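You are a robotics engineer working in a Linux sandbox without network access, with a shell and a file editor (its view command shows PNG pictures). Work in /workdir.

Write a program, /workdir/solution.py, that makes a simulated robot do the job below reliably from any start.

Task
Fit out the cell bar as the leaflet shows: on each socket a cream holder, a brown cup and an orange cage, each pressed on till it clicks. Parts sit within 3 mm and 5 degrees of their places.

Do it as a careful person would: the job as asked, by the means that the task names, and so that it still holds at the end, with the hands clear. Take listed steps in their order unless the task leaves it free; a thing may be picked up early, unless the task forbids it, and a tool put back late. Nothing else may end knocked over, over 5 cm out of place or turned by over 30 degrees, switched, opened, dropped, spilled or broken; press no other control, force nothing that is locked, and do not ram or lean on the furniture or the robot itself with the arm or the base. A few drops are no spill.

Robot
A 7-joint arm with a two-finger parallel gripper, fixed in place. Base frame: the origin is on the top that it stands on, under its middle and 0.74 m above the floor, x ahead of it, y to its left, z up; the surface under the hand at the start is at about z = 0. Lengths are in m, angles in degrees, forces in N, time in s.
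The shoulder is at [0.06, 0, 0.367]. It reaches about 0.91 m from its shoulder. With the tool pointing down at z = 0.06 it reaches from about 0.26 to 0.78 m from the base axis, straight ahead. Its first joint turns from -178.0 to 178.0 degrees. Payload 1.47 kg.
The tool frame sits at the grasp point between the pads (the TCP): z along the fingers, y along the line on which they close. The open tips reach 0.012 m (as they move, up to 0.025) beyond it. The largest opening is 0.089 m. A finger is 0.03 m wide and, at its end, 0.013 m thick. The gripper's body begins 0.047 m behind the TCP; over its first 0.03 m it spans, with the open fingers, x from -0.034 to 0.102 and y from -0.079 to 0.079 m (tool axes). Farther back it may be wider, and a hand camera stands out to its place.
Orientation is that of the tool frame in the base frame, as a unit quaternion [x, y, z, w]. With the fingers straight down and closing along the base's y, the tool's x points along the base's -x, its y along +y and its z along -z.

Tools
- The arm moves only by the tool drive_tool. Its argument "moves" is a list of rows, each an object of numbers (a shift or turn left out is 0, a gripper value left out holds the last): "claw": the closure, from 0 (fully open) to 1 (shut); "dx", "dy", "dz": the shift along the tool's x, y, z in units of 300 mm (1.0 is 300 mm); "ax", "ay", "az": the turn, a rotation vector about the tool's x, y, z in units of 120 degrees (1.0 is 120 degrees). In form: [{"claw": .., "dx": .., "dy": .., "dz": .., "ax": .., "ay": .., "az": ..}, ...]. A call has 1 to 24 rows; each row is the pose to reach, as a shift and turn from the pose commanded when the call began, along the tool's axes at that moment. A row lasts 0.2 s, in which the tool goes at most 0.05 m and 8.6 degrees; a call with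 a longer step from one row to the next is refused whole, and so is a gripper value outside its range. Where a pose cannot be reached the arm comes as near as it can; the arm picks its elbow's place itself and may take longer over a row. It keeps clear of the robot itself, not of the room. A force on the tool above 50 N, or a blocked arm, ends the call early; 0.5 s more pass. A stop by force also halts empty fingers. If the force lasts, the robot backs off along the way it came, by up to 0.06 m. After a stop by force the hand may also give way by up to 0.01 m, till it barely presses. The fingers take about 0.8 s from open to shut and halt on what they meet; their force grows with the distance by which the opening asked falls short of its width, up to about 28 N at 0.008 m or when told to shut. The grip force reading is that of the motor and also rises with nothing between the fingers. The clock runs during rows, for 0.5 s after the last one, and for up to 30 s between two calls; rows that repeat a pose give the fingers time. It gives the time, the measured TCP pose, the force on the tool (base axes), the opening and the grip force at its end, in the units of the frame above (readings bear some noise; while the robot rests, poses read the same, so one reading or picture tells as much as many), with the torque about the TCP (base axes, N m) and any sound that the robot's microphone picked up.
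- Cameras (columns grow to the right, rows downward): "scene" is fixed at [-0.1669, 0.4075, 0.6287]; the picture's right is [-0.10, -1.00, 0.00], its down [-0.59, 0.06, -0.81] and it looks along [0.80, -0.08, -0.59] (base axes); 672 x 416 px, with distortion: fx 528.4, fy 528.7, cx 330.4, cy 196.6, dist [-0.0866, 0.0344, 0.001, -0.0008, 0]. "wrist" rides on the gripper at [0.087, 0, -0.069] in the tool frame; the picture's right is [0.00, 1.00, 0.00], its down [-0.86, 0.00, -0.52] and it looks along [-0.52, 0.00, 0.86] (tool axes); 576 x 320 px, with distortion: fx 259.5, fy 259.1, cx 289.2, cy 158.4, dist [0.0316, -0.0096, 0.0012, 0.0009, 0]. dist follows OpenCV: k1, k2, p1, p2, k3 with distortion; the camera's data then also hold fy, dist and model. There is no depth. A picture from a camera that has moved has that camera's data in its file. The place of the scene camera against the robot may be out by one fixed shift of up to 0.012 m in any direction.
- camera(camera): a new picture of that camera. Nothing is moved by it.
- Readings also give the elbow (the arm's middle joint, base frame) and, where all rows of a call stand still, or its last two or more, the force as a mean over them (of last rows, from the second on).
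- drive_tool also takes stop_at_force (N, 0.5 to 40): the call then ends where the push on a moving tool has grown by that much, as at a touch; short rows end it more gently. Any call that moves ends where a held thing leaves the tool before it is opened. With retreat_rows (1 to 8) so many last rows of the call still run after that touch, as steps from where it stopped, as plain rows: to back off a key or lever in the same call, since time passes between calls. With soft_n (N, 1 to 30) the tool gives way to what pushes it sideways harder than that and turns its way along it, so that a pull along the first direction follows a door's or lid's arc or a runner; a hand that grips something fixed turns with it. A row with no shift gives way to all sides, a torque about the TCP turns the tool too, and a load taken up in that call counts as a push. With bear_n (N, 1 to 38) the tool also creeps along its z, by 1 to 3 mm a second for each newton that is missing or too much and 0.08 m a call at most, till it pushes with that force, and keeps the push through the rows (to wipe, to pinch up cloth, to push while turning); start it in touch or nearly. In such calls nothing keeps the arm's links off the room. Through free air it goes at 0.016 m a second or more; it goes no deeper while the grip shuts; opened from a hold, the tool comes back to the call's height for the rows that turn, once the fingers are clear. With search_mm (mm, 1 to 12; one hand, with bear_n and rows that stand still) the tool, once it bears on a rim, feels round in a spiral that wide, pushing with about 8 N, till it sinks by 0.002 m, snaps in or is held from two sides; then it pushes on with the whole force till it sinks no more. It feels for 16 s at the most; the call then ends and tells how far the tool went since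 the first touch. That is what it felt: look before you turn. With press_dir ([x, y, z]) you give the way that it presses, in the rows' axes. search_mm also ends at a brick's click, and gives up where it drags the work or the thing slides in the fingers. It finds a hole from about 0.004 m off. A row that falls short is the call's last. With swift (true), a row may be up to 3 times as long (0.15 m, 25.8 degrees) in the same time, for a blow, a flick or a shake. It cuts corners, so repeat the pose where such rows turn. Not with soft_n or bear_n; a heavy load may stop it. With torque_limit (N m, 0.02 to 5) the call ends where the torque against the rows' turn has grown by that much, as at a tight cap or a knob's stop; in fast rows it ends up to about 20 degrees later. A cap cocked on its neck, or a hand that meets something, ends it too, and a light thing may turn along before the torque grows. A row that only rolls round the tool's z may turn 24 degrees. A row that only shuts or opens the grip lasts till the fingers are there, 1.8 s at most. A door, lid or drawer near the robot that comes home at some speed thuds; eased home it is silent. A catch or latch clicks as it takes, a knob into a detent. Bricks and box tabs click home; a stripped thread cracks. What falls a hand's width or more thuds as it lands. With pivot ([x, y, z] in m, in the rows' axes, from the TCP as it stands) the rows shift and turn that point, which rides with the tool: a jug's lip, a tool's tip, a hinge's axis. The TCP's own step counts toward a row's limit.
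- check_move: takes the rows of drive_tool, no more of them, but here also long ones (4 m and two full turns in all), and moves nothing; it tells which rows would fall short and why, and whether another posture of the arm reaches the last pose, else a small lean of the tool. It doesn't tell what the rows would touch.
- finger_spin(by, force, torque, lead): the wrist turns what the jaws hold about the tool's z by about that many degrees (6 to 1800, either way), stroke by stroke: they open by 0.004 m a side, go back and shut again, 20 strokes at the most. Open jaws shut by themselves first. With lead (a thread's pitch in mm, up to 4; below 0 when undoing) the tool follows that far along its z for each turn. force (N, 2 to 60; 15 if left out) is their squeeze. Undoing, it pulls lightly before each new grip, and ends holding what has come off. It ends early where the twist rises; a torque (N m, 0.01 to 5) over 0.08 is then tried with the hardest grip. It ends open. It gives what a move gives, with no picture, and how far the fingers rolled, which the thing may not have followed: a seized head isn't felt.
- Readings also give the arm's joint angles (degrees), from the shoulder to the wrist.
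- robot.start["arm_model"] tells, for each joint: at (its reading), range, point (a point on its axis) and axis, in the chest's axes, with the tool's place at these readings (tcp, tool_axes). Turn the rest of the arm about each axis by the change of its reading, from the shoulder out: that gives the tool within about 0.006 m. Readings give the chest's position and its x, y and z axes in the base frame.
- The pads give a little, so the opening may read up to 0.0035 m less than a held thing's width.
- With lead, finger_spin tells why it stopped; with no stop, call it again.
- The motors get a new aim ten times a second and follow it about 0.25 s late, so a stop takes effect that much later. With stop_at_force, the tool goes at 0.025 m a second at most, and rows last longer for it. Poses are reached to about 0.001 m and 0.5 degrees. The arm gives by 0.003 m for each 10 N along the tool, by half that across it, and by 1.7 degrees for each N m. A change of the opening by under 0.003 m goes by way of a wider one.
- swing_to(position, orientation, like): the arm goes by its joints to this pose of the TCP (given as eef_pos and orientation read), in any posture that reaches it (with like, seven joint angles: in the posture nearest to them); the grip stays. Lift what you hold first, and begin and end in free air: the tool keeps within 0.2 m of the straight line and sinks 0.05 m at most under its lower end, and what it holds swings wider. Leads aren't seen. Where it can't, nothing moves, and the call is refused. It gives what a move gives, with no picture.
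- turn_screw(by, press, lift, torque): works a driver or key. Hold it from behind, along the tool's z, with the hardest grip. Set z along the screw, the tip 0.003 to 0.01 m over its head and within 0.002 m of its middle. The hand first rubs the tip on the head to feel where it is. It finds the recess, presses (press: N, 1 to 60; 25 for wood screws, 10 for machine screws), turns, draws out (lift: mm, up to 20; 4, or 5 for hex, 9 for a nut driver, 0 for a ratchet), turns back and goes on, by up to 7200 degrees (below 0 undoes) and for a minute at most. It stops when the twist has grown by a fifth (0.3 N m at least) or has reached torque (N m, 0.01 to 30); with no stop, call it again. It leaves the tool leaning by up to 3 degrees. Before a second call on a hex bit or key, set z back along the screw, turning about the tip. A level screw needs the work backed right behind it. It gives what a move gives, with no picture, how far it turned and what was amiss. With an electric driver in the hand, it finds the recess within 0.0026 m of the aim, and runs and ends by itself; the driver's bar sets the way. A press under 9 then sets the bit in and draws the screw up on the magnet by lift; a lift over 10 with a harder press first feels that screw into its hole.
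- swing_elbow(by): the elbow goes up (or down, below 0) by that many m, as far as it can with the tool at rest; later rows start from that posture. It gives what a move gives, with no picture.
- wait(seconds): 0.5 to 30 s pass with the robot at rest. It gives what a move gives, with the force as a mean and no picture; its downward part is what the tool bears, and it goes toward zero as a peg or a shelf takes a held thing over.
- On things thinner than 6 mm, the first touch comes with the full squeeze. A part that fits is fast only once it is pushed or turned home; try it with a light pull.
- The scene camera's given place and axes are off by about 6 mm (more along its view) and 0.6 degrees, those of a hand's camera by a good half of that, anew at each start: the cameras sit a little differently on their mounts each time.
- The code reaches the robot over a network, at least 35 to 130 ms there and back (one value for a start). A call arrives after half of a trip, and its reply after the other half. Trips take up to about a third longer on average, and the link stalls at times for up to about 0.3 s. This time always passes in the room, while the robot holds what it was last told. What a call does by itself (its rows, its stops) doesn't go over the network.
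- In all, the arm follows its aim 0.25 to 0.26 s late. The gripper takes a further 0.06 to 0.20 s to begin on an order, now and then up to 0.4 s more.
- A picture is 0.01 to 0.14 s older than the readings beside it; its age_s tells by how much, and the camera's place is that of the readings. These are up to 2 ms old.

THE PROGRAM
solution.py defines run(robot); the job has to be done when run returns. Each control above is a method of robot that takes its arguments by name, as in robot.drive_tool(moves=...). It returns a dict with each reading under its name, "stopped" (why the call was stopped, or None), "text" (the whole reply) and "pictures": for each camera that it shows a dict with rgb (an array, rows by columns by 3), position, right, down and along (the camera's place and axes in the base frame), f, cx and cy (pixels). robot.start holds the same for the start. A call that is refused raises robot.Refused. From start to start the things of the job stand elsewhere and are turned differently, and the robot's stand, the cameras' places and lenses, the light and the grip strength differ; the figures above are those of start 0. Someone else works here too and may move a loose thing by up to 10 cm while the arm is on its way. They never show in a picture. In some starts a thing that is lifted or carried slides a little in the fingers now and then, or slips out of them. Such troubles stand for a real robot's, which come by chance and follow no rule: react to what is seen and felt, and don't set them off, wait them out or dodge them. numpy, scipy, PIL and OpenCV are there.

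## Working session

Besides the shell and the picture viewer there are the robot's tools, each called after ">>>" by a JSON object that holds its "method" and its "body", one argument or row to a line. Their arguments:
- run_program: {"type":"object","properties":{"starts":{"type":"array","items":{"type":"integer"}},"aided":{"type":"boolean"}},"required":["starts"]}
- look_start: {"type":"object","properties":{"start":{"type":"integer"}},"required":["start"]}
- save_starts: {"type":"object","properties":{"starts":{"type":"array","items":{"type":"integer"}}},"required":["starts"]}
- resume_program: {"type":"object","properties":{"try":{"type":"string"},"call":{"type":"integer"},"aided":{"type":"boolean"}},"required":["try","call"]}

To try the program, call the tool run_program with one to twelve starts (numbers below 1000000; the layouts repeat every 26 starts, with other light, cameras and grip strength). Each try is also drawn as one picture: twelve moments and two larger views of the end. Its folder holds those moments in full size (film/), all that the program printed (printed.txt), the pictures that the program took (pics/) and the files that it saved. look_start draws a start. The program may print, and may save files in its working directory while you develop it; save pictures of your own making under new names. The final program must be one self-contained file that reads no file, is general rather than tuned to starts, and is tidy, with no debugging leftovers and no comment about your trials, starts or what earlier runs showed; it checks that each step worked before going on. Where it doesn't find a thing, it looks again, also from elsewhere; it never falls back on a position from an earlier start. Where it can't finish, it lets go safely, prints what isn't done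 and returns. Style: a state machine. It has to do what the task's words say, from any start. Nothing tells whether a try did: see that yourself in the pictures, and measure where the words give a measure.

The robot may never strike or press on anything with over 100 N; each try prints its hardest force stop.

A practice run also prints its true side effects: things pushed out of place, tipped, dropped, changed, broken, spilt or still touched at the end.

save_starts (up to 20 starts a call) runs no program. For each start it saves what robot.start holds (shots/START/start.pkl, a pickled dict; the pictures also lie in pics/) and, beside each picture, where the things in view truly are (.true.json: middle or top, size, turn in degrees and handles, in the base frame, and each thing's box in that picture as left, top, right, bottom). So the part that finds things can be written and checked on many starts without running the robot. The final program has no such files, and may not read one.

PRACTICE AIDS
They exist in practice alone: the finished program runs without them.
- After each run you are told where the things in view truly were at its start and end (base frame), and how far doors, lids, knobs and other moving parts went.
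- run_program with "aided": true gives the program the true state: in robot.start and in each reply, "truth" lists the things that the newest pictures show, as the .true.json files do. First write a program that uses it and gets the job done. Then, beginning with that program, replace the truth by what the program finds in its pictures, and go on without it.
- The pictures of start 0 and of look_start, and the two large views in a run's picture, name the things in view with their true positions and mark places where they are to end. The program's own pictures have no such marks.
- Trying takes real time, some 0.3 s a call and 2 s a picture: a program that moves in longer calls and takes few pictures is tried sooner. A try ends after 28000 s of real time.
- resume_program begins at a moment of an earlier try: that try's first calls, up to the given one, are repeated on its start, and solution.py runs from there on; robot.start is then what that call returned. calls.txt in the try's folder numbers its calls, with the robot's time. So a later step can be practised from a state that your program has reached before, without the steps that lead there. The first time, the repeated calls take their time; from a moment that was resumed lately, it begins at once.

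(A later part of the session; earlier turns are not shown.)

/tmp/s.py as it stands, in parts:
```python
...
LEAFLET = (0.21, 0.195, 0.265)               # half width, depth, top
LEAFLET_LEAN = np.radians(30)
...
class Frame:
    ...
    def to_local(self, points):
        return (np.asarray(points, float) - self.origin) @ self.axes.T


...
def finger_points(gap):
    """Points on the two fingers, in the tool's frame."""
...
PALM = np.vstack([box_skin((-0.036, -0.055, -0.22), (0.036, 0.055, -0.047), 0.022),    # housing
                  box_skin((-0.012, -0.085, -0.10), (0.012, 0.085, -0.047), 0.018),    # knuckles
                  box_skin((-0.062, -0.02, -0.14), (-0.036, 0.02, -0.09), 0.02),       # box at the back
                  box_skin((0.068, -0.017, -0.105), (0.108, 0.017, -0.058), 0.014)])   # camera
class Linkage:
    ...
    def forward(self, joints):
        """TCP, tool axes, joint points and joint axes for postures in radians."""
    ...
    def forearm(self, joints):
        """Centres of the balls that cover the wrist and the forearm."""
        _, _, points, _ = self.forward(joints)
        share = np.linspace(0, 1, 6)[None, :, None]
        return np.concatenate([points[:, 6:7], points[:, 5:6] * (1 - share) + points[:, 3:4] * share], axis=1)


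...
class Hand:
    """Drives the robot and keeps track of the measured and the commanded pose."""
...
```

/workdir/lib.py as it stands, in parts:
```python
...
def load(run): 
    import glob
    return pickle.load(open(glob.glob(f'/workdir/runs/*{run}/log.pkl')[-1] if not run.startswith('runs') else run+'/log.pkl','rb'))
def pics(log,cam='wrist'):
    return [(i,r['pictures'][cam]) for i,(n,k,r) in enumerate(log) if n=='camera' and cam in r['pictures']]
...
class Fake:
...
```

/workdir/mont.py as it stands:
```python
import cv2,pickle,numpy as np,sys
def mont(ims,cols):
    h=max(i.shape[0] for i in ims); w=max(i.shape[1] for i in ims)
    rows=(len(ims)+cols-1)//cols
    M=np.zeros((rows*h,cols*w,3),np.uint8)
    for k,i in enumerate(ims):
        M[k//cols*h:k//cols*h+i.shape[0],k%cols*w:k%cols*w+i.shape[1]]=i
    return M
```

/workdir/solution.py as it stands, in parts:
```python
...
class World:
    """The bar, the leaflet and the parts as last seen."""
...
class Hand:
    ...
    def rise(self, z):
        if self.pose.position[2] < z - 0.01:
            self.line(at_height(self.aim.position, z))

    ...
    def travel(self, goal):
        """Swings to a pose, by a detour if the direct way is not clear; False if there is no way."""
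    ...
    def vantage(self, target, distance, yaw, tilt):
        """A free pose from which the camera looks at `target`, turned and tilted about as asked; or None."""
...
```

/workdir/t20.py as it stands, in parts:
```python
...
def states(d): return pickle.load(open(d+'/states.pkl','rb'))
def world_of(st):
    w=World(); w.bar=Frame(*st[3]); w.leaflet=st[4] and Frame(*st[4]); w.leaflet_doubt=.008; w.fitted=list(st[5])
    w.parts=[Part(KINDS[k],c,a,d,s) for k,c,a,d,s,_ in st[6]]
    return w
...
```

View /workdir/runs/026_start60/film.png

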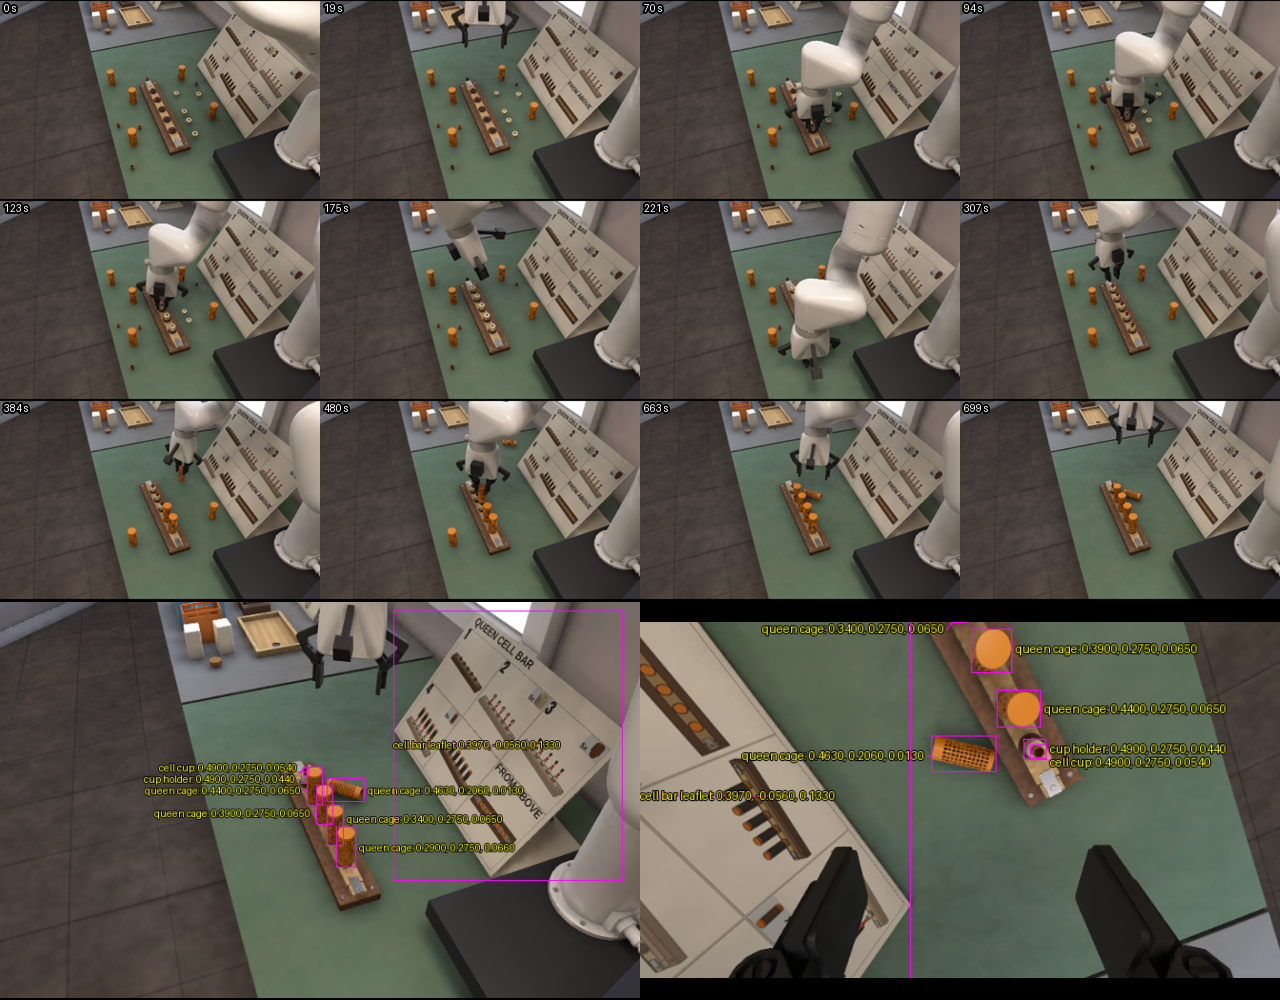

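View /workdir/runs/026_start61/film.png

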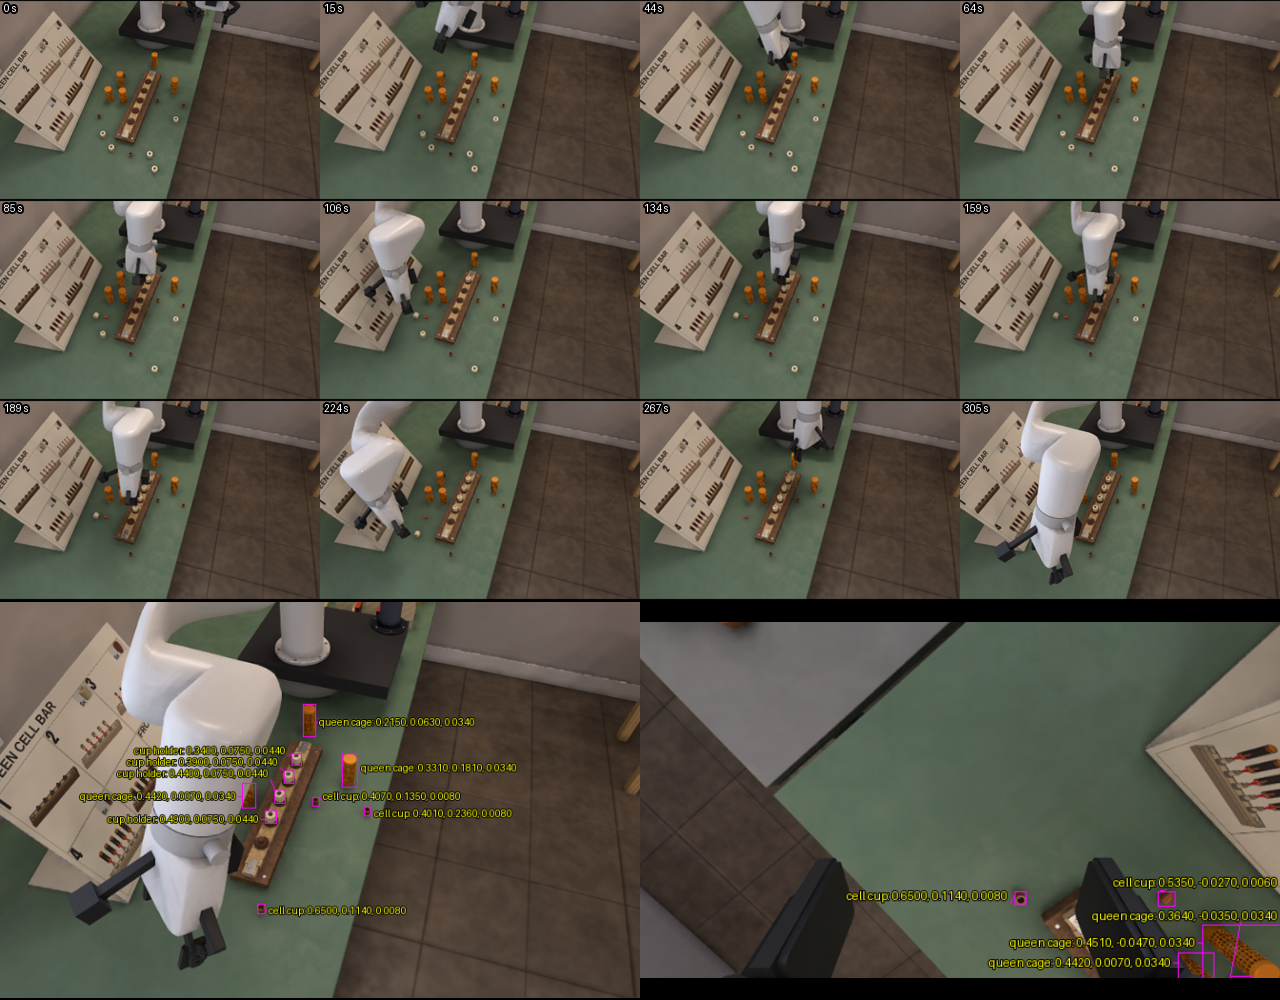

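View /workdir/runs/026_start68/film.png

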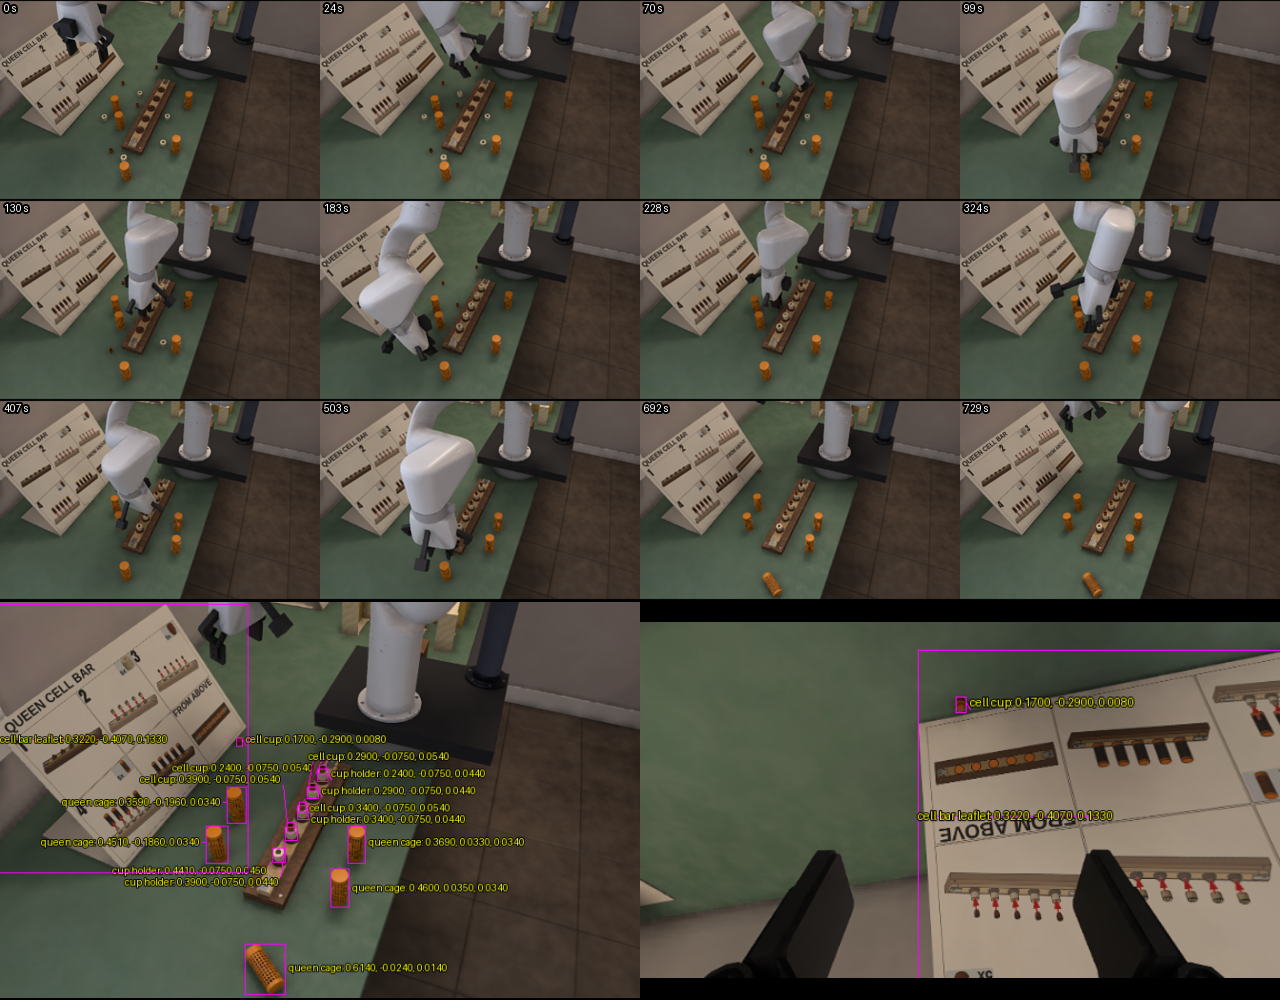

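```bash
cd /workdir && cat calls.py lib.py t20.py; python calls.py 026_start61 33 46; python calls.py 026_start61 124 140
```

```text
from lib import *
log=load(sys.argv[1])
for i in range(int(sys.argv[2]),min(int(sys.argv[3]),len(log))):
    n,k,r=log[i]
    if n=='camera': print(i,'camera'); continue
    if 'refused' in r: print(i,n,r); continue
    ex=[l for l in r['text'].split('\n') if not l.startswith(('t:','eef_pos','orientation','force','wrist_t','finger_gap','grasp_f','joint a','elbow','chest'))]
    print(i,n,{a:b for a,b in k.items() if a not in('moves','position','orientation','like')},r['t'],r['eef_pos'],'gap',r['finger_gap'],'F',r['force'],'j7',r['joint angles'][6],ex)
import glob
def build(upto='99'):
    return ''.join(open(f).read() for f in sorted(glob.glob('/workdir/src/*.py')) if f.split('/')[-1][:2]<=upto)
open('/workdir/_sol.py','w').write(build())
from _sol import *
import pickle,json,time,sys,os
from mont import mont
np.set_printoptions(precision=4, suppress=True, linewidth=170)
def load(run): 
    import glob
    return pickle.load(open(glob.glob(f'/workdir/runs/*{run}/log.pkl')[-1] if not run.startswith('runs') else run+'/log.pkl','rb'))
def pics(log,cam='wrist'):
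    return [(i,r['pictures'][cam]) for i,(n,k,r) in enumerate(log) if n=='camera' and cam in r['pictures']]
KN={'cup holder':HOLDER,'cell cup':CUP,'queen cage':CAGE}
class Fake:
    Refused=Exception
    def __init__(s,start): s.start=start
def views_of(log,mount=None):
    h=Hand(Fake(log[0][2]),World()); out=[]
    if mount is not None: h.mount=mount
    for i,(n,k,r) in enumerate(log):
        if 'eef_pos' in r: h.read(r)
        if n=='camera' and 'wrist' in r['pictures']:
            v=h.view(dict(r['pictures']['wrist'],fingers=h.fingers())); v.idx=i; v.pose=h.pose; v.gap=h.gap; v.truth=r.get('truth'); out.append(v)
    return out
def truth_parts(s):
    T=[t for c in ('scene','wrist') for t in json.load(open(f'/workdir/shots/{s%26}/pics/000_{c}.true.json'))['things'] if t['name'] in KN]
    return [Part(KN[n],np.array([*c[:2],KN[n].height/2])) for n,c in {(t['name'],tuple(t['centre'])) for t in T}]
SURV={7:'007_start7',21:'007_start21',**{s:f'008_start{s}' for s in (16,19,20,24,3)}}
from lib import *
def states(d): return pickle.load(open(d+'/states.pkl','rb'))
def world_of(st):
    w=World(); w.bar=Frame(*st[3]); w.leaflet=st[4] and Frame(*st[4]); w.leaflet_doubt=.008; w.fitted=list(st[5])
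    w.parts=[Part(KINDS[k],c,a,d,s) for k,c,a,d,s,_ in st[6]]
    return w
def view_at(log,i,mount,bar):
    h=Hand(Fake(log[0][2]),World()); h.mount=mount
    j=i
    while 'eef_pos' not in log[j][2]: j-=1
    h.read(log[j][2]); v=h.view(dict(log[i][2]['pictures']['wrist'],fingers=h.fingers()),bar); v.idx=i; return v
def sets(d,name):
    log=load(d); S=states(d)
    for st,nx in zip(S,S[1:]):
        if st[1]==name:
            w=world_of(st); yield st,w,[view_at(log,i,st[2],w.bar) for i in range(st[0],nx[0]) if log[i][0]=='camera']
if __name__=='__main__':
  ims=[]
  for d in sorted(glob.glob('runs/017*'))+['runs/016_start11']:
    for st,w,V in sets(d,'inspect'):
        print(d,st[0],w.fitted,[[round(float(shows_on_socket(V,w,i,k)),2) for i in range(5)] for k in KINDS])
        if min(w.fitted)==2:
            v=V[0]; c=v.project(w.socket(2)+.05*UP)
            im=cv2.getRectSubPix(v.rgb,(300,50),tuple(map(float,c))); t=cv2.getRectSubPix(np.dstack([v.red*200,128+v.blue*200,v.tints[CUP]*255]).astype(np.float32),(300,50),tuple(map(float,c)))
            ims.append(cv2.resize(np.clip(np.hstack([im*1.5,t]),0,255).astype(np.uint8),None,fx=3,fy=3,interpolation=cv2.INTER_NEAREST))
  cv2.imwrite('v/a.png',np.vstack(ims)[...,::-1])
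33 drive_tool {'bear_n': 10, 'press_dir': [0.0018210671453471729, 0.0021652688475446605, 0.9999959976546257], 'search_mm': 4} 69.3 [0.341, 0.0751, 0.0631] gap 0.0188 F [0.2, -0.8, 0.8] j7 1.3 ['mean force: [-1.4, 1.11, 4.6]', "joints allow a turn about the tool's z of: [220.0, -230.0]", 'the tool went since the first touch: [-0.0001, 0.0001, -0.0049]', 'heard: snap', 'stopped in row 15: it sank and bears again, or is held from two sides; the commanded pose is now the measured one']
34 drive_tool {} 70.3 [0.341, 0.0751, 0.063] gap 0.0314 F [0.1, 0.2, 0.7] j7 1.3 ['mean force: [0.1, 0.09, 0.17]', "joints allow a turn about the tool's z of: [220.0, -230.0]"]
35 drive_tool {} 71.6 [0.3412, 0.0739, 0.1139] gap 0.0314 F [0.5, -0.3, 0.1] j7 5.4 ["joints allow a turn about the tool's z of: [170.0, -180.0]"]
36 swing_to {} 74.2 [0.648, 0.0426, 0.112] gap 0.0314 F [-0.4, -1.3, 0.2] j7 3.4 []
37 camera
38 drive_tool {'stop_at_force': 6} 78.3 [0.6473, 0.044, 0.0331] gap 0.0314 F [-0.2, -1.4, -0.6] j7 3.4 ["joints allow a turn about the tool's z of: [200.0, -210.0]"]
39 drive_tool {} 79.3 [0.6479, 0.0418, 0.0291] gap 0.0314 F [0.3, -0.7, 0.6] j7 3.2 ["joints allow a turn about the tool's z of: [200.0, -210.0]"]
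40 drive_tool {} 80.2 [0.6475, 0.0429, 0.0283] gap 0.0314 F [0.0, 0.0, 0.3] j7 3.3 ["joints allow a turn about the tool's z of: [200.0, -210.0]"]
41 drive_tool {} 81.4 [0.6476, 0.0429, 0.0283] gap 0.0188 F [0.6, 0.2, -0.4] j7 3.3 ['mean force: [0.01, 0.22, 0.21]', "joints allow a turn about the tool's z of: [200.0, -210.0]"]
42 drive_tool {} 83.1 [0.6489, 0.0422, 0.1133] gap 0.0188 F [0.3, 0.1, 0.0] j7 3.4 ["joints allow a turn about the tool's z of: [200.0, -210.0]"]
43 swing_to {} 85.2 [0.4013, 0.0736, 0.1139] gap 0.0 F [0.2, 0.2, 0.1] j7 3.3 ['stopped: the held thing left the tool; the commanded pose is now the measured one']
44 wait {'seconds': 2} 87.8 [0.4024, 0.0738, 0.1143] gap 0.0 F [-0.5, 1.1, -0.4] j7 3.3 ['mean force: [-0.04, -0.33, 0.07]']
45 drive_tool {} 88.7 [0.4033, 0.0741, 0.1154] gap 0.0 F [-0.5, 0.0, 0.9] j7 3.3 ["joints allow a turn about the tool's z of: [170.0, -180.0]"]
124 camera
125 swing_to {} 223.9 [0.6346, -0.0529, 0.1056] gap 0.0884 F [0.4, 0.9, -0.4] j7 33.9 []
126 camera
127 swing_to {} 226.3 [0.5857, -0.0496, 0.1052] gap 0.0884 F [1.0, -0.1, 0.0] j7 114.3 []
128 camera
129 drive_tool {} 229.4 [0.5859, -0.0496, 0.1052] gap 0.0315 F [0.4, -0.3, 0.5] j7 114.3 ['mean force: [-0.03, -0.02, 0.06]', "joints allow a turn about the tool's z of: [90.0, -340.0]"]
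130 swing_to {} 231.2 [0.6019, -0.0274, 0.1098] gap 0.0315 F [0.2, 0.8, -0.4] j7 168.0 []
131 camera
132 drive_tool {'stop_at_force': 6} 235.3 [0.602, -0.0274, 0.0284] gap 0.0315 F [0.3, 0.0, -0.3] j7 162.6 ["joints allow a turn about the tool's z of: [40.0, -360.0]"]
133 drive_tool {} 236.3 [0.6024, -0.0282, 0.0266] gap 0.0315 F [-1.3, -1.1, 0.4] j7 162.4 ["joints allow a turn about the tool's z of: [40.0, -360.0]"]
134 drive_tool {} 237.2 [0.6023, -0.0282, 0.0257] gap 0.0315 F [0.7, 0.3, 0.1] j7 162.4 ["joints allow a turn about the tool's z of: [40.0, -360.0]"]
135 drive_tool {} 238.3 [0.6023, -0.0282, 0.0256] gap 0.0188 F [0.6, -0.2, -0.9] j7 162.7 ['mean force: [0.16, 0.29, -0.02]', "joints allow a turn about the tool's z of: [40.0, -360.0]"]
136 drive_tool {} 240.1 [0.6001, -0.0265, 0.1094] gap 0.0188 F [0.3, -0.2, -0.3] j7 163.6 ["joints allow a turn about the tool's z of: [40.0, -360.0]"]
137 swing_to {} 241.1 [0.6001, -0.0258, 0.109] gap 0.0 F [-0.3, 0.8, -0.5] j7 163.5 ['heard: thud', 'stopped: the held thing left the tool; the commanded pose is now the measured one']
138 wait {'seconds': 2} 243.7 [0.6003, -0.0266, 0.109] gap 0.0 F [0.5, 0.4, -0.3] j7 163.5 ['mean force: [0.0, 0.08, -0.03]']
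139 drive_tool {} 244.6 [0.6006, -0.0277, 0.111] gap 0.0 F [-0.4, 0.1, 0.8] j7 163.5 ["joints allow a turn about the tool's z of: [40.0, -360.0]"]
```

```bash
cd /workdir && cat > t27.py <<'EOF'
from t20 import *
d='runs/026_start68'
log=load(d); S=states(d); st=S[-1]; w=world_of(st)
print(w.leaflet)
h=Hand(Fake(log[0][2]),w)
def leaf(points):
    x,y,z=np.moveaxis(w.leaflet.to_local(points),-1,0)
    face=z*np.sin(LEAFLET_LEAN)-y*np.cos(LEAFLET_LEAN)
    return np.max([face,np.abs(x)-LEAFLET[0],y-LEAFLET[1],z-LEAFLET[2]],axis=0)
prev=np.radians(log[0][2]['joint angles'])
for i,(n,k,r) in enumerate(log):
    if 'joint angles' not in r or n=='camera': continue
    q=np.radians(r['joint angles'])
    J=prev+np.linspace(0,1,40)[:,None]*(q-prev)
    P,A,pts,_=h.linkage.forward(J)
    body=np.vstack([PALM,finger_points(r['finger_gap'])])
    X=P[:,None]+body@A.transpose(0,2,1)
    a=leaf(X); b=leaf(h.linkage.forearm(J))-.05
    if min(a.min(),b.min())<.03: print(i,n,r['t'],r['eef_pos'],'hand %.3f at %s arm %.3f'%(a.min(),body[np.unravel_index(a.argmin(),a.shape)[1]],b.min()),r['force'],r.get('heard'), np.round(np.degrees(q)))
    prev=q
EOF
python t27.py; python -c "
import json;print(json.dumps(json.load(open('/workdir/shots/16/pics/000_scene.true.json')))[:1500])"
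```

```text
Frame(origin=array([ 0.3304, -0.3112,  0.    ]), angle=175.0)
109 drive_tool 202.6 [0.2379, -0.2421, 0.0383] hand 0.021 at [ 0.108  0.017 -0.058] arm 0.082 [-0.5, -0.1, 0.5] None [-51.  20.  -2. 153.  -5.  17.  -8.]
110 drive_tool 203.6 [0.2371, -0.2426, 0.0343] hand 0.018 at [ 0.108  0.017 -0.058] arm 0.080 [0.6, -0.4, -0.2] None [-51.  21.  -2. 153.  -5.  16.  -8.]
111 drive_tool 204.7 [0.2371, -0.2426, 0.0343] hand 0.018 at [ 0.108  0.017 -0.058] arm 0.080 [-0.2, 0.2, 0.0] None [-51.  21.  -2. 153.  -5.  16.  -8.]
112 drive_tool 206.1 [0.2372, -0.2427, 0.0393] hand 0.018 at [ 0.108  0.017 -0.058] arm 0.080 [-0.6, 0.2, -0.8] None [-51.  20.  -2. 153.  -5.  17.  -8.]
113 drive_tool 208.1 [0.24, -0.1672, 0.0401] hand 0.021 at [ 0.108  0.017 -0.058] arm 0.082 [-0.3, 0.2, -0.2] None [-44.  15.   1. 163.  -3.  12.  -0.]
160 swing_to 287.4 [0.1464, -0.2621, 0.1015] hand 0.022 at [-0.0155  0.0574  0.0116] arm 0.118 [0.3, -0.4, 0.4] None [ -67.   -1.   -4.  166.  150.   15. -164.]
162 swing_to 292.2 [0.1648, -0.2947, 0.16] hand 0.021 at [ 0.108  0.017 -0.058] arm 0.106 [0.2, 0.1, 0.1] None [-69. -13.   0. 165. -17.  23.  39.]
163 swing_to 294.7 [0.172, -0.2728, 0.1066] hand 0.029 at [ 0.108 -0.017 -0.058] arm 0.122 [-0.7, 1.1, -0.2] None [-78.  -0.   4. 164. -94.  10. 124.]
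174 swing_to 310.2 [0.1454, -0.2637, 0.1035] hand 0.025 at [0.0155 0.0574 0.0116] arm 0.120 [-0.5, -0.2, 0.4] None [ -69.   -2.   -4.  167.  130.   18. -157.]
176 swing_to 314.0 [0.1434, -0.2844, 0.2094] hand 0.021 at [0.0155 0.0574 0.0116] arm 0.114 [-0.2, -0.3, 0.1] None [-76. -25.  -0. 163.   7.  40.  -7.]
177 swing_to 317.3 [0.1752, -0.2699, 0.1089] hand 0.025 at [ 0.108 -0.017 -0.058] arm 0.117 [-0.1, 0.5, 0.1] None [-77.  -1.   4. 164. -94.  10. 124.]
179 swing_to 320.9 [0.1522, -0.2606, 0.1041] hand 0.022 at [-0.0155 -0.0574  0.0116] arm 0.116 [0.7, 0.4, 0.3] None [-55.  -2.  -4. 172.  50.   1. 125.]
193 swing_to 345.0 [0.1481, -0.262, 0.1034] hand 0.021 at [ 0.108  0.017 -0.058] arm 0.107 [0.5, 0.3, -0.6] None [ -66.   -2.   -5.  166.  149.   15. -164.]
195 swing_to 348.9 [0.1539, -0.2818, 0.2098] hand 0.023 at [-0.0155  0.0574  0.0116] arm 0.119 [0.2, -0.4, 0.3] None [ -70.  -27.   -2.  165.   -2.   37. -113.]
303 swing_to 538.4 [0.1741, -0.2721, 0.1085] hand 0.021 at [-0.0155 -0.0573  0.0117] arm 0.115 [0.4, 0.0, 0.4] None [-68.  -1.  -5. 164. -94.  10. 124.]
306 swing_to 545.6 [0.148, -0.2616, 0.1038] hand 0.023 at [ 0.108  0.017 -0.058] arm 0.108 [-0.6, -0.3, -0.3] None [ -69.   -2.   -2.  166.  148.   15. -163.]
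308 swing_to 549.5 [0.1534, -0.2806, 0.2102] hand 0.023 at [-0.0155  0.0573  0.0117] arm 0.120 [-0.9, 0.4, -0.3] None [ -70.  -27.   -2.  165.   -1.   37. -114.]
316 swing_to 564.5 [0.1479, -0.2607, 0.1033] hand 0.024 at [-0.0155  0.0573  0.0117] arm 0.120 [1.3, 0.5, 0.8] None [ -69.   -2.   -1.  166.  149.   16. -164.]
318 swing_to 569.4 [0.1656, -0.2932, 0.1603] hand 0.023 at [ 0.108  0.017 -0.058] arm 0.109 [1.2, -0.1, 0.4] None [-71. -14.   3. 166. -16.  22.  38.]
321 swing_to 575.4 [0.1501, -0.2614, 0.1044] hand 0.021 at [-0.0155 -0.0573  0.0117] arm 0.115 [0.3, -0.6, -0.2] None [-54.  -3.  -6. 172.  48.   1. 127.]
327 swing_to 587.8 [0.15, -0.264, 0.1027] hand 0.026 at [-0.0155 -0.0573  0.0117] arm 0.119 [0.1, 0.3, 0.4] None [ -56.   -1.  -15.  165.  149.   15. -164.]
329 swing_to 591.6 [0.1545, -0.2843, 0.1602] hand 0.022 at [-0.0155  0.0573  0.0117] arm 0.111 [0.3, -0.6, 0.0] None [ -71.  -16.   -0.  167.   -0.   24. -114.]
337 swing_to 604.4 [0.1494, -0.2641, 0.1021] hand 0.022 at [-0.0155  0.0573  0.0117] arm 0.111 [-0.2, -0.3, -0.3] None [ -68.   -1.   -2.  165.  149.   16. -164.]
339 swing_to 609.2 [0.1675, -0.2961, 0.21] hand 0.021 at [0.0155 0.0573 0.0117] arm 0.114 [0.0, -0.1, -0.4] None [-66. -23.  -1. 162. -12.  36.  35.]
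340 swing_to 611.7 [0.1751, -0.2737, 0.1063] hand 0.029 at [ 0.0155 -0.0573  0.0117] arm 0.125 [-0.3, 0.9, -0.4] None [-74.   0.   1. 163. -95.  11. 125.]
344 swing_to 620.5 [0.1506, -0.2621, 0.1041] hand 0.020 at [-0.0155 -0.0573  0.0117] arm 0.115 [0.7, -0.5, 1.0] None [-54.  -2.  -6. 172.  49.   1. 126.]
346 swing_to 624.2 [0.1729, -0.2724, 0.109] hand 0.020 at [-0.0155 -0.0573  0.0117] arm 0.115 [0.8, -0.1, -0.8] None [-71.  -1.  -3. 164. -94.  10. 124.]
349 swing_to 631.5 [0.1481, -0.2619, 0.1033] hand 0.021 at [ 0.108  0.017 -0.058] arm 0.107 [0.1, -0.2, -0.4] None [ -69.   -2.   -2.  166.  150.   15. -164.]
351 swing_to 635.4 [0.1529, -0.2815, 0.2103] hand 0.023 at [-0.0155  0.0573  0.0117] arm 0.120 [-0.2, -0.5, 0.0] None [ -70.  -27.   -2.  165.   -1.   37. -114.]
359 swing_to 650.3 [0.1474, -0.2609, 0.1038] hand 0.024 at [-0.0155  0.0573  0.0117] arm 0.121 [0.5, 0.3, -0.7] None [ -69.   -2.   -2.  166.  148.   15. -163.]
361 swing_to 655.1 [0.1655, -0.2938, 0.1605] hand 0.022 at [ 0.108  0.017 -0.058] arm 0.108 [-1.0, 0.5, -0.3] None [-69. -13.   0. 165. -17.  23.  39.]
364 swing_to 661.1 [0.1499, -0.2614, 0.1045] hand 0.021 at [-0.0155 -0.0573  0.0117] arm 0.115 [0.2, -0.6, 0.2] None [-56.  -2.  -4. 172.  50.   1. 126.]
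370 swing_to 673.4 [0.1495, -0.2643, 0.1023] hand 0.027 at [-0.0155 -0.0573  0.0117] arm 0.120 [0.1, -0.3, 0.8] None [ -57.   -1.  -14.  165.  149.   15. -164.]
372 swing_to 677.3 [0.1537, -0.2838, 0.1597] hand 0.022 at [-0.0155  0.0573  0.0117] arm 0.111 [-1.2, 0.2, 0.9] None [ -70.  -16.   -1.  167.   -1.   24. -114.]
382 swing_to 698.9 [0.165, -0.2932, 0.1604] hand 0.023 at [ 0.108  0.017 -0.058] arm 0.109 [-0.4, 0.0, -0.6] None [-71. -14.   2. 166. -17.  23.  39.]
385 swing_to 705.0 [0.1498, -0.2605, 0.1049] hand 0.022 at [-0.0155 -0.0573  0.0117] arm 0.117 [0.4, 1.2, 0.5] None [-53.  -3.  -7. 172.  48.   1. 127.]
391 swing_to 717.3 [0.1479, -0.2638, 0.1025] hand 0.027 at [-0.0155 -0.0573  0.0117] arm 0.120 [-0.4, 0.1, 0.0] None [ -54.   -1.  -17.  165.  148.   15. -163.]
393 swing_to 721.1 [0.1535, -0.2836, 0.1597] hand 0.023 at [-0.0155  0.0573  0.0117] arm 0.111 [-0.6, 0.6, -0.7] None [ -69.  -16.   -3.  167.   -2.   24. -114.]
{"time_s": 0.0, "things": [{"name": "cup holder", "centre": [0.42, -0.222, 0.008], "size": [0.019, 0.019, 0.016], "yaw": 16.0, "tilt": 0, "foot_top_z": [0.0, 0.016], "box": [207, 244, 220, 259]}, {"name": "cell cup", "centre": [0.533, -0.136, 0.008], "size": [0.012, 0.012, 0.015], "yaw": -72.0, "tilt": 0, "foot_top_z": [0.0, 0.015], "box": [245, 311, 254, 322]}, {"name": "queen cage", "centre": [0.593, -0.052, 0.034], "size": [0.027, 0.027, 0.068], "yaw": 0.0, "tilt": 0, "foot_top_z": [0.0, 0.068], "box": [285, 332, 307, 371]}, {"name": "cup holder", "centre": [0.449, 0.009, 0.008], "size": [0.019, 0.019, 0.016], "yaw": 126.0, "tilt": 0, "foot_top_z": [0.0, 0.016], "box": [344, 273, 356, 288]}, {"name": "cell cup", "centre": [0.327, -0.136, 0.008], "size": [0.012, 0.012, 0.015], "yaw": 26.0, "tilt": 0, "foot_top_z": [0.0, 0.015], "box": [271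, 208, 278, 218]}, {"name": "queen cage", "centre": [0.261, 0.037, 0.034], "size": [0.027, 0.027, 0.068], "yaw": 42.0, "tilt": 0, "foot_top_z": [0.0, 0.068], "box": [368, 167, 384, 203]}, {"name": "cup holder", "centre": [0.27, -0.152, 0.008], "size": [0.019, 0.019, 0.016], "yaw": 111.0, "tilt": 0, "foot_top_z": [0.0, 0.016], "box": [267, 182, 277, 196]}, {"name": "cell cup", "centre": [0.208, 0.015, 0.008], "size": [0.012, 0.012, 0.015], "yaw": -10.0, "tilt": 0, "foot_top_z": [0.0, 0.015], "box": [362, 168, 368, 177]}, {"name": "queen cage", "centre": [0.456, 0.054, 0.034], "size": [0.027, 0.027, 0.068], "yaw": -168.0, "tilt": 0, "foot_to
```

```bash
cd /workdir && cat > exp/e8.py <<'EOF'


def run(robot):
    world = World(); hand = Hand(robot, world)
    seen = set()
    def show(rep):
        for t in rep.get('truth') or []:
            if 'holder' in t['name'] and str(t.get('centre')) not in seen:
                seen.add(str(t.get('centre'))); print({k: v for k, v in t.items() if k != 'box'})
    show(robot.camera(camera='scene'))
    hand.rise(0.36)
    for tgt, d, yaw, tilt in (((0.6, -0.1, 0), .5, -20, 20), ((0.7, -0.3, 0), .55, -30, 30), ((0.9, 0, 0), .6, 0, 40), ((0.6, 0.5, 0), .55, 40, 30), ((0.3, 0, 0), .5, 0, 0), ((0.3, -0.45, 0), .55, -60, 10), ((0.65, -0.3, 0), .5, -150, 30)):
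        pose = hand.vantage(np.array(tgt, float), d, yaw, tilt)
        if pose and hand.travel(pose):
            show(robot.camera(camera='wrist'))
EOF
cat src/*.py exp/e8.py > solution.py
```

```text
(no output)
```

>>> {"method": "resume_program", "body": {
  "try": "026_start61",
  "call": 139,
  "aided": true
}}

```text
start 61: the program crashed; ended at 262 s after 0 calls; force stops 0; side effects: none; picture: runs/027_start61/film.png
truly, at the start (base frame, m): cup holder middle [0.677, 0.205, 0.008], turned -38.0 degrees; cell cup middle [0.401, 0.236, 0.008], turned -37.0 degrees; queen cage middle [0.451, -0.047, 0.034], turned -56.0 degrees; cup holder middle [0.606, -0.006, 0.008], turned 115.0 degrees; cell cup middle [0.542, -0.052, 0.008], turned 2.0 degrees; queen cage middle [0.215, 0.063, 0.034], turned 80.0 degrees; cup holder middle [0.647, 0.044, 0.008], turned -135.0 degrees; cell cup middle [0.32, -0.041, 0.008], turned 69.0 degrees; queen cage middle [0.331, 0.181, 0.034], turned -21.0 degrees; cup holder middle [0.632, 0.175, 0.008], turned -55.0 degrees; cell cup middle [0.407, 0.135, 0.008], turned 13.0 degrees; queen cage middle [0.442, 0.007, 0.034], turned 7.0 degrees; cup holder middle [0.472, 0.223, 0.008], turned 137.0 degrees; cell cup middle [0.65, 0.114, 0.008], turned 128.0 degrees; queen cage middle [0.364, -0.035, 0.034], turned -13.0 degrees
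truly, at the end (base frame, m): cup holder middle [0.44, 0.075, 0.044], turned -38.0 degrees; cell cup middle [0.401, 0.236, 0.008], turned -37.0 degrees; queen cage middle [0.451, -0.047, 0.034], turned -56.0 degrees; cup holder middle [0.39, 0.075, 0.044], turned 135.0 degrees; cell cup middle [0.611, -0.028, 0.008], turned 9.0 degrees; cup holder middle [0.502, 0.005, 0.008], turned -129.0 degrees; queen cage middle [0.331, 0.181, 0.034], turned -21.0 degrees; cup holder middle [0.341, 0.075, 0.045], turned 170.0 degrees; cell cup middle [0.407, 0.135, 0.008], turned 13.0 degrees; queen cage middle [0.442, 0.007, 0.034], turned 7.0 degrees; cup holder middle [0.425, 0.233, 0.008], turned -74.0 degrees; cell cup middle [0.65, 0.114, 0.008], turned 128.0 degrees; queen cage middle [0.364, -0.035, 0.034], turned -13.0 degrees; cell bar leaflet middle [0.508, -0.226, 0.133], turned -173.0 degrees
Traceback (most recent call last):
  File "solution.py", line 1482, in run
    world = World(); hand = Hand(robot, world)
                            ~~~~^^^^^^^^^^^^^^
  File "solution.py", line 798, in __init__
    wrist = robot.start["pictures"]["wrist"]
            ~~~~~~~~~~~~~~~~~~~~~~~^^^^^^^^^
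KeyError: 'wrist'
```

```bash
cd /workdir; ls runs/026_start68/film runs/026_start61/film; cat show.py; python show.py 026_start61 140 181; python - <<'EOF'
import cv2,glob,numpy as np
F=sorted(glob.glob('/workdir/runs/026_start68/film/*'))
ims=[cv2.imread(f) for f in F]
print([ (f.split('/')[-1],i.shape) for f,i in zip(F,ims)])
a=cv2.cvtColor(ims[0],cv2.COLOR_BGR2GRAY).astype(np.float32)
for f,i in zip(F,ims):
    if i.shape!=ims[0].shape: continue
    b=cv2.cvtColor(i,cv2.COLOR_BGR2GRAY).astype(np.float32)
    print(f.split('/')[-1],np.round(cv2.phaseCorrelate(a[120:260,0:110].copy(),b[120:260,0:110].copy())[0],2))
EOF
```

```text
runs/026_start61/film:
00_0s.png
01_15s.png
02_44s.png
03_64s.png
04_85s.png
05_106s.png
06_134s.png
07_159s.png
08_189s.png
09_224s.png
10_267s.png
11_305s.png

runs/026_start68/film:
00_0s.png
01_24s.png
02_70s.png
03_99s.png
04_130s.png
05_183s.png
06_228s.png
07_324s.png
08_407s.png
09_503s.png
10_692s.png
11_729s.png
from lib import *
log=load(sys.argv[1]); P=pics(log)
a,b=int(sys.argv[2]),int(sys.argv[3])
ims=[]
for i,p in P[a:b]:
    im=np.asarray(p['rgb']).copy(); cv2.putText(im,str(i),(5,20),0,.6,(255,255,0),1); ims.append(im)
cv2.imwrite('v/a.png',mont(ims,int(sys.argv[4]) if len(sys.argv)>4 else 3)[...,::-1])
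[('00_0s.png', (400, 640, 3)), ('01_24s.png', (400, 640, 3)), ('02_70s.png', (400, 640, 3)), ('03_99s.png', (400, 640, 3)), ('04_130s.png', (400, 640, 3)), ('05_183s.png', (400, 640, 3)), ('06_228s.png', (400, 640, 3)), ('07_324s.png', (400, 640, 3)), ('08_407s.png', (400, 640, 3)), ('09_503s.png', (400, 640, 3)), ('10_692s.png', (400, 640, 3)), ('11_729s.png', (400, 640, 3))]
00_0s.png [0. 0.]
01_24s.png [-0.02  0.04]
02_70s.png [-0.02  0.06]
03_99s.png [-0.03  0.05]
04_130s.png [-0.02  0.05]
05_183s.png [0.01 0.04]
06_228s.png [-0.01  0.06]
07_324s.png [-0.03  0.06]
08_407s.png [-0.02  0.05]
09_503s.png [-0.02  0.05]
10_692s.png [ 0.73 -0.85]
11_729s.png [ 0.76 -0.96]Traceback (most recent call last):
  File "/workdir/show.py", line 7, in <module>
    cv2.imwrite('v/a.png',mont(ims,int(sys.argv[4]) if len(sys.argv)>4 else 3)[...,::-1])
                          ~~~~^^^^^^^^^^^^^^^^^^^^^^^^^^^^^^^^^^^^^^^^^^^^^^^^
  File "/workdir/mont.py", line 3, in mont
    h=max(i.shape[0] for i in ims); w=max(i.shape[1] for i in ims)
ValueError: max() iterable argument is empty
```

View /workdir/v/a.png

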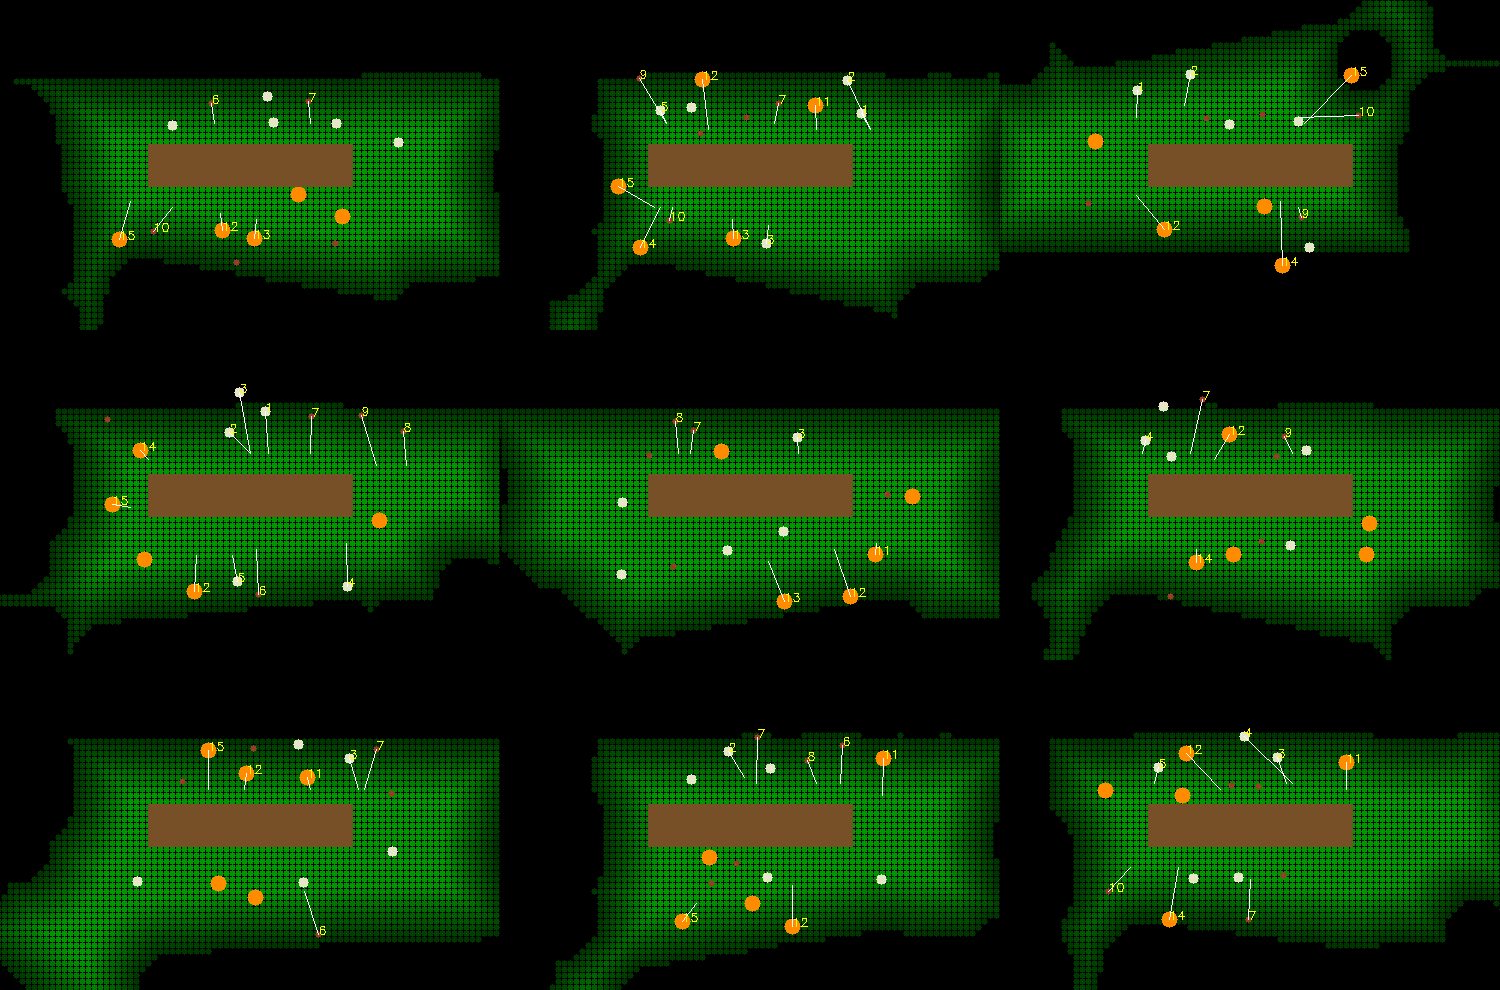

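```bash
cd /workdir && cat > showc.py <<'EOF'
from lib import *
log=load(sys.argv[1]); a,b=int(sys.argv[2]),int(sys.argv[3])
ims=[]
for i,p in pics(log):
    if a<=i<=b:
        im=np.clip(np.asarray(p['rgb'])*1.3,0,255).astype(np.uint8); cv2.putText(im,str(i),(5,20),0,.6,(255,255,0),1); ims.append(im)
cv2.imwrite('v/a.png',mont(ims,int(sys.argv[4]) if len(sys.argv)>4 else 3)[...,::-1])
EOF
python showc.py 026_start61 140 181 4
```

```text
(no output)
```

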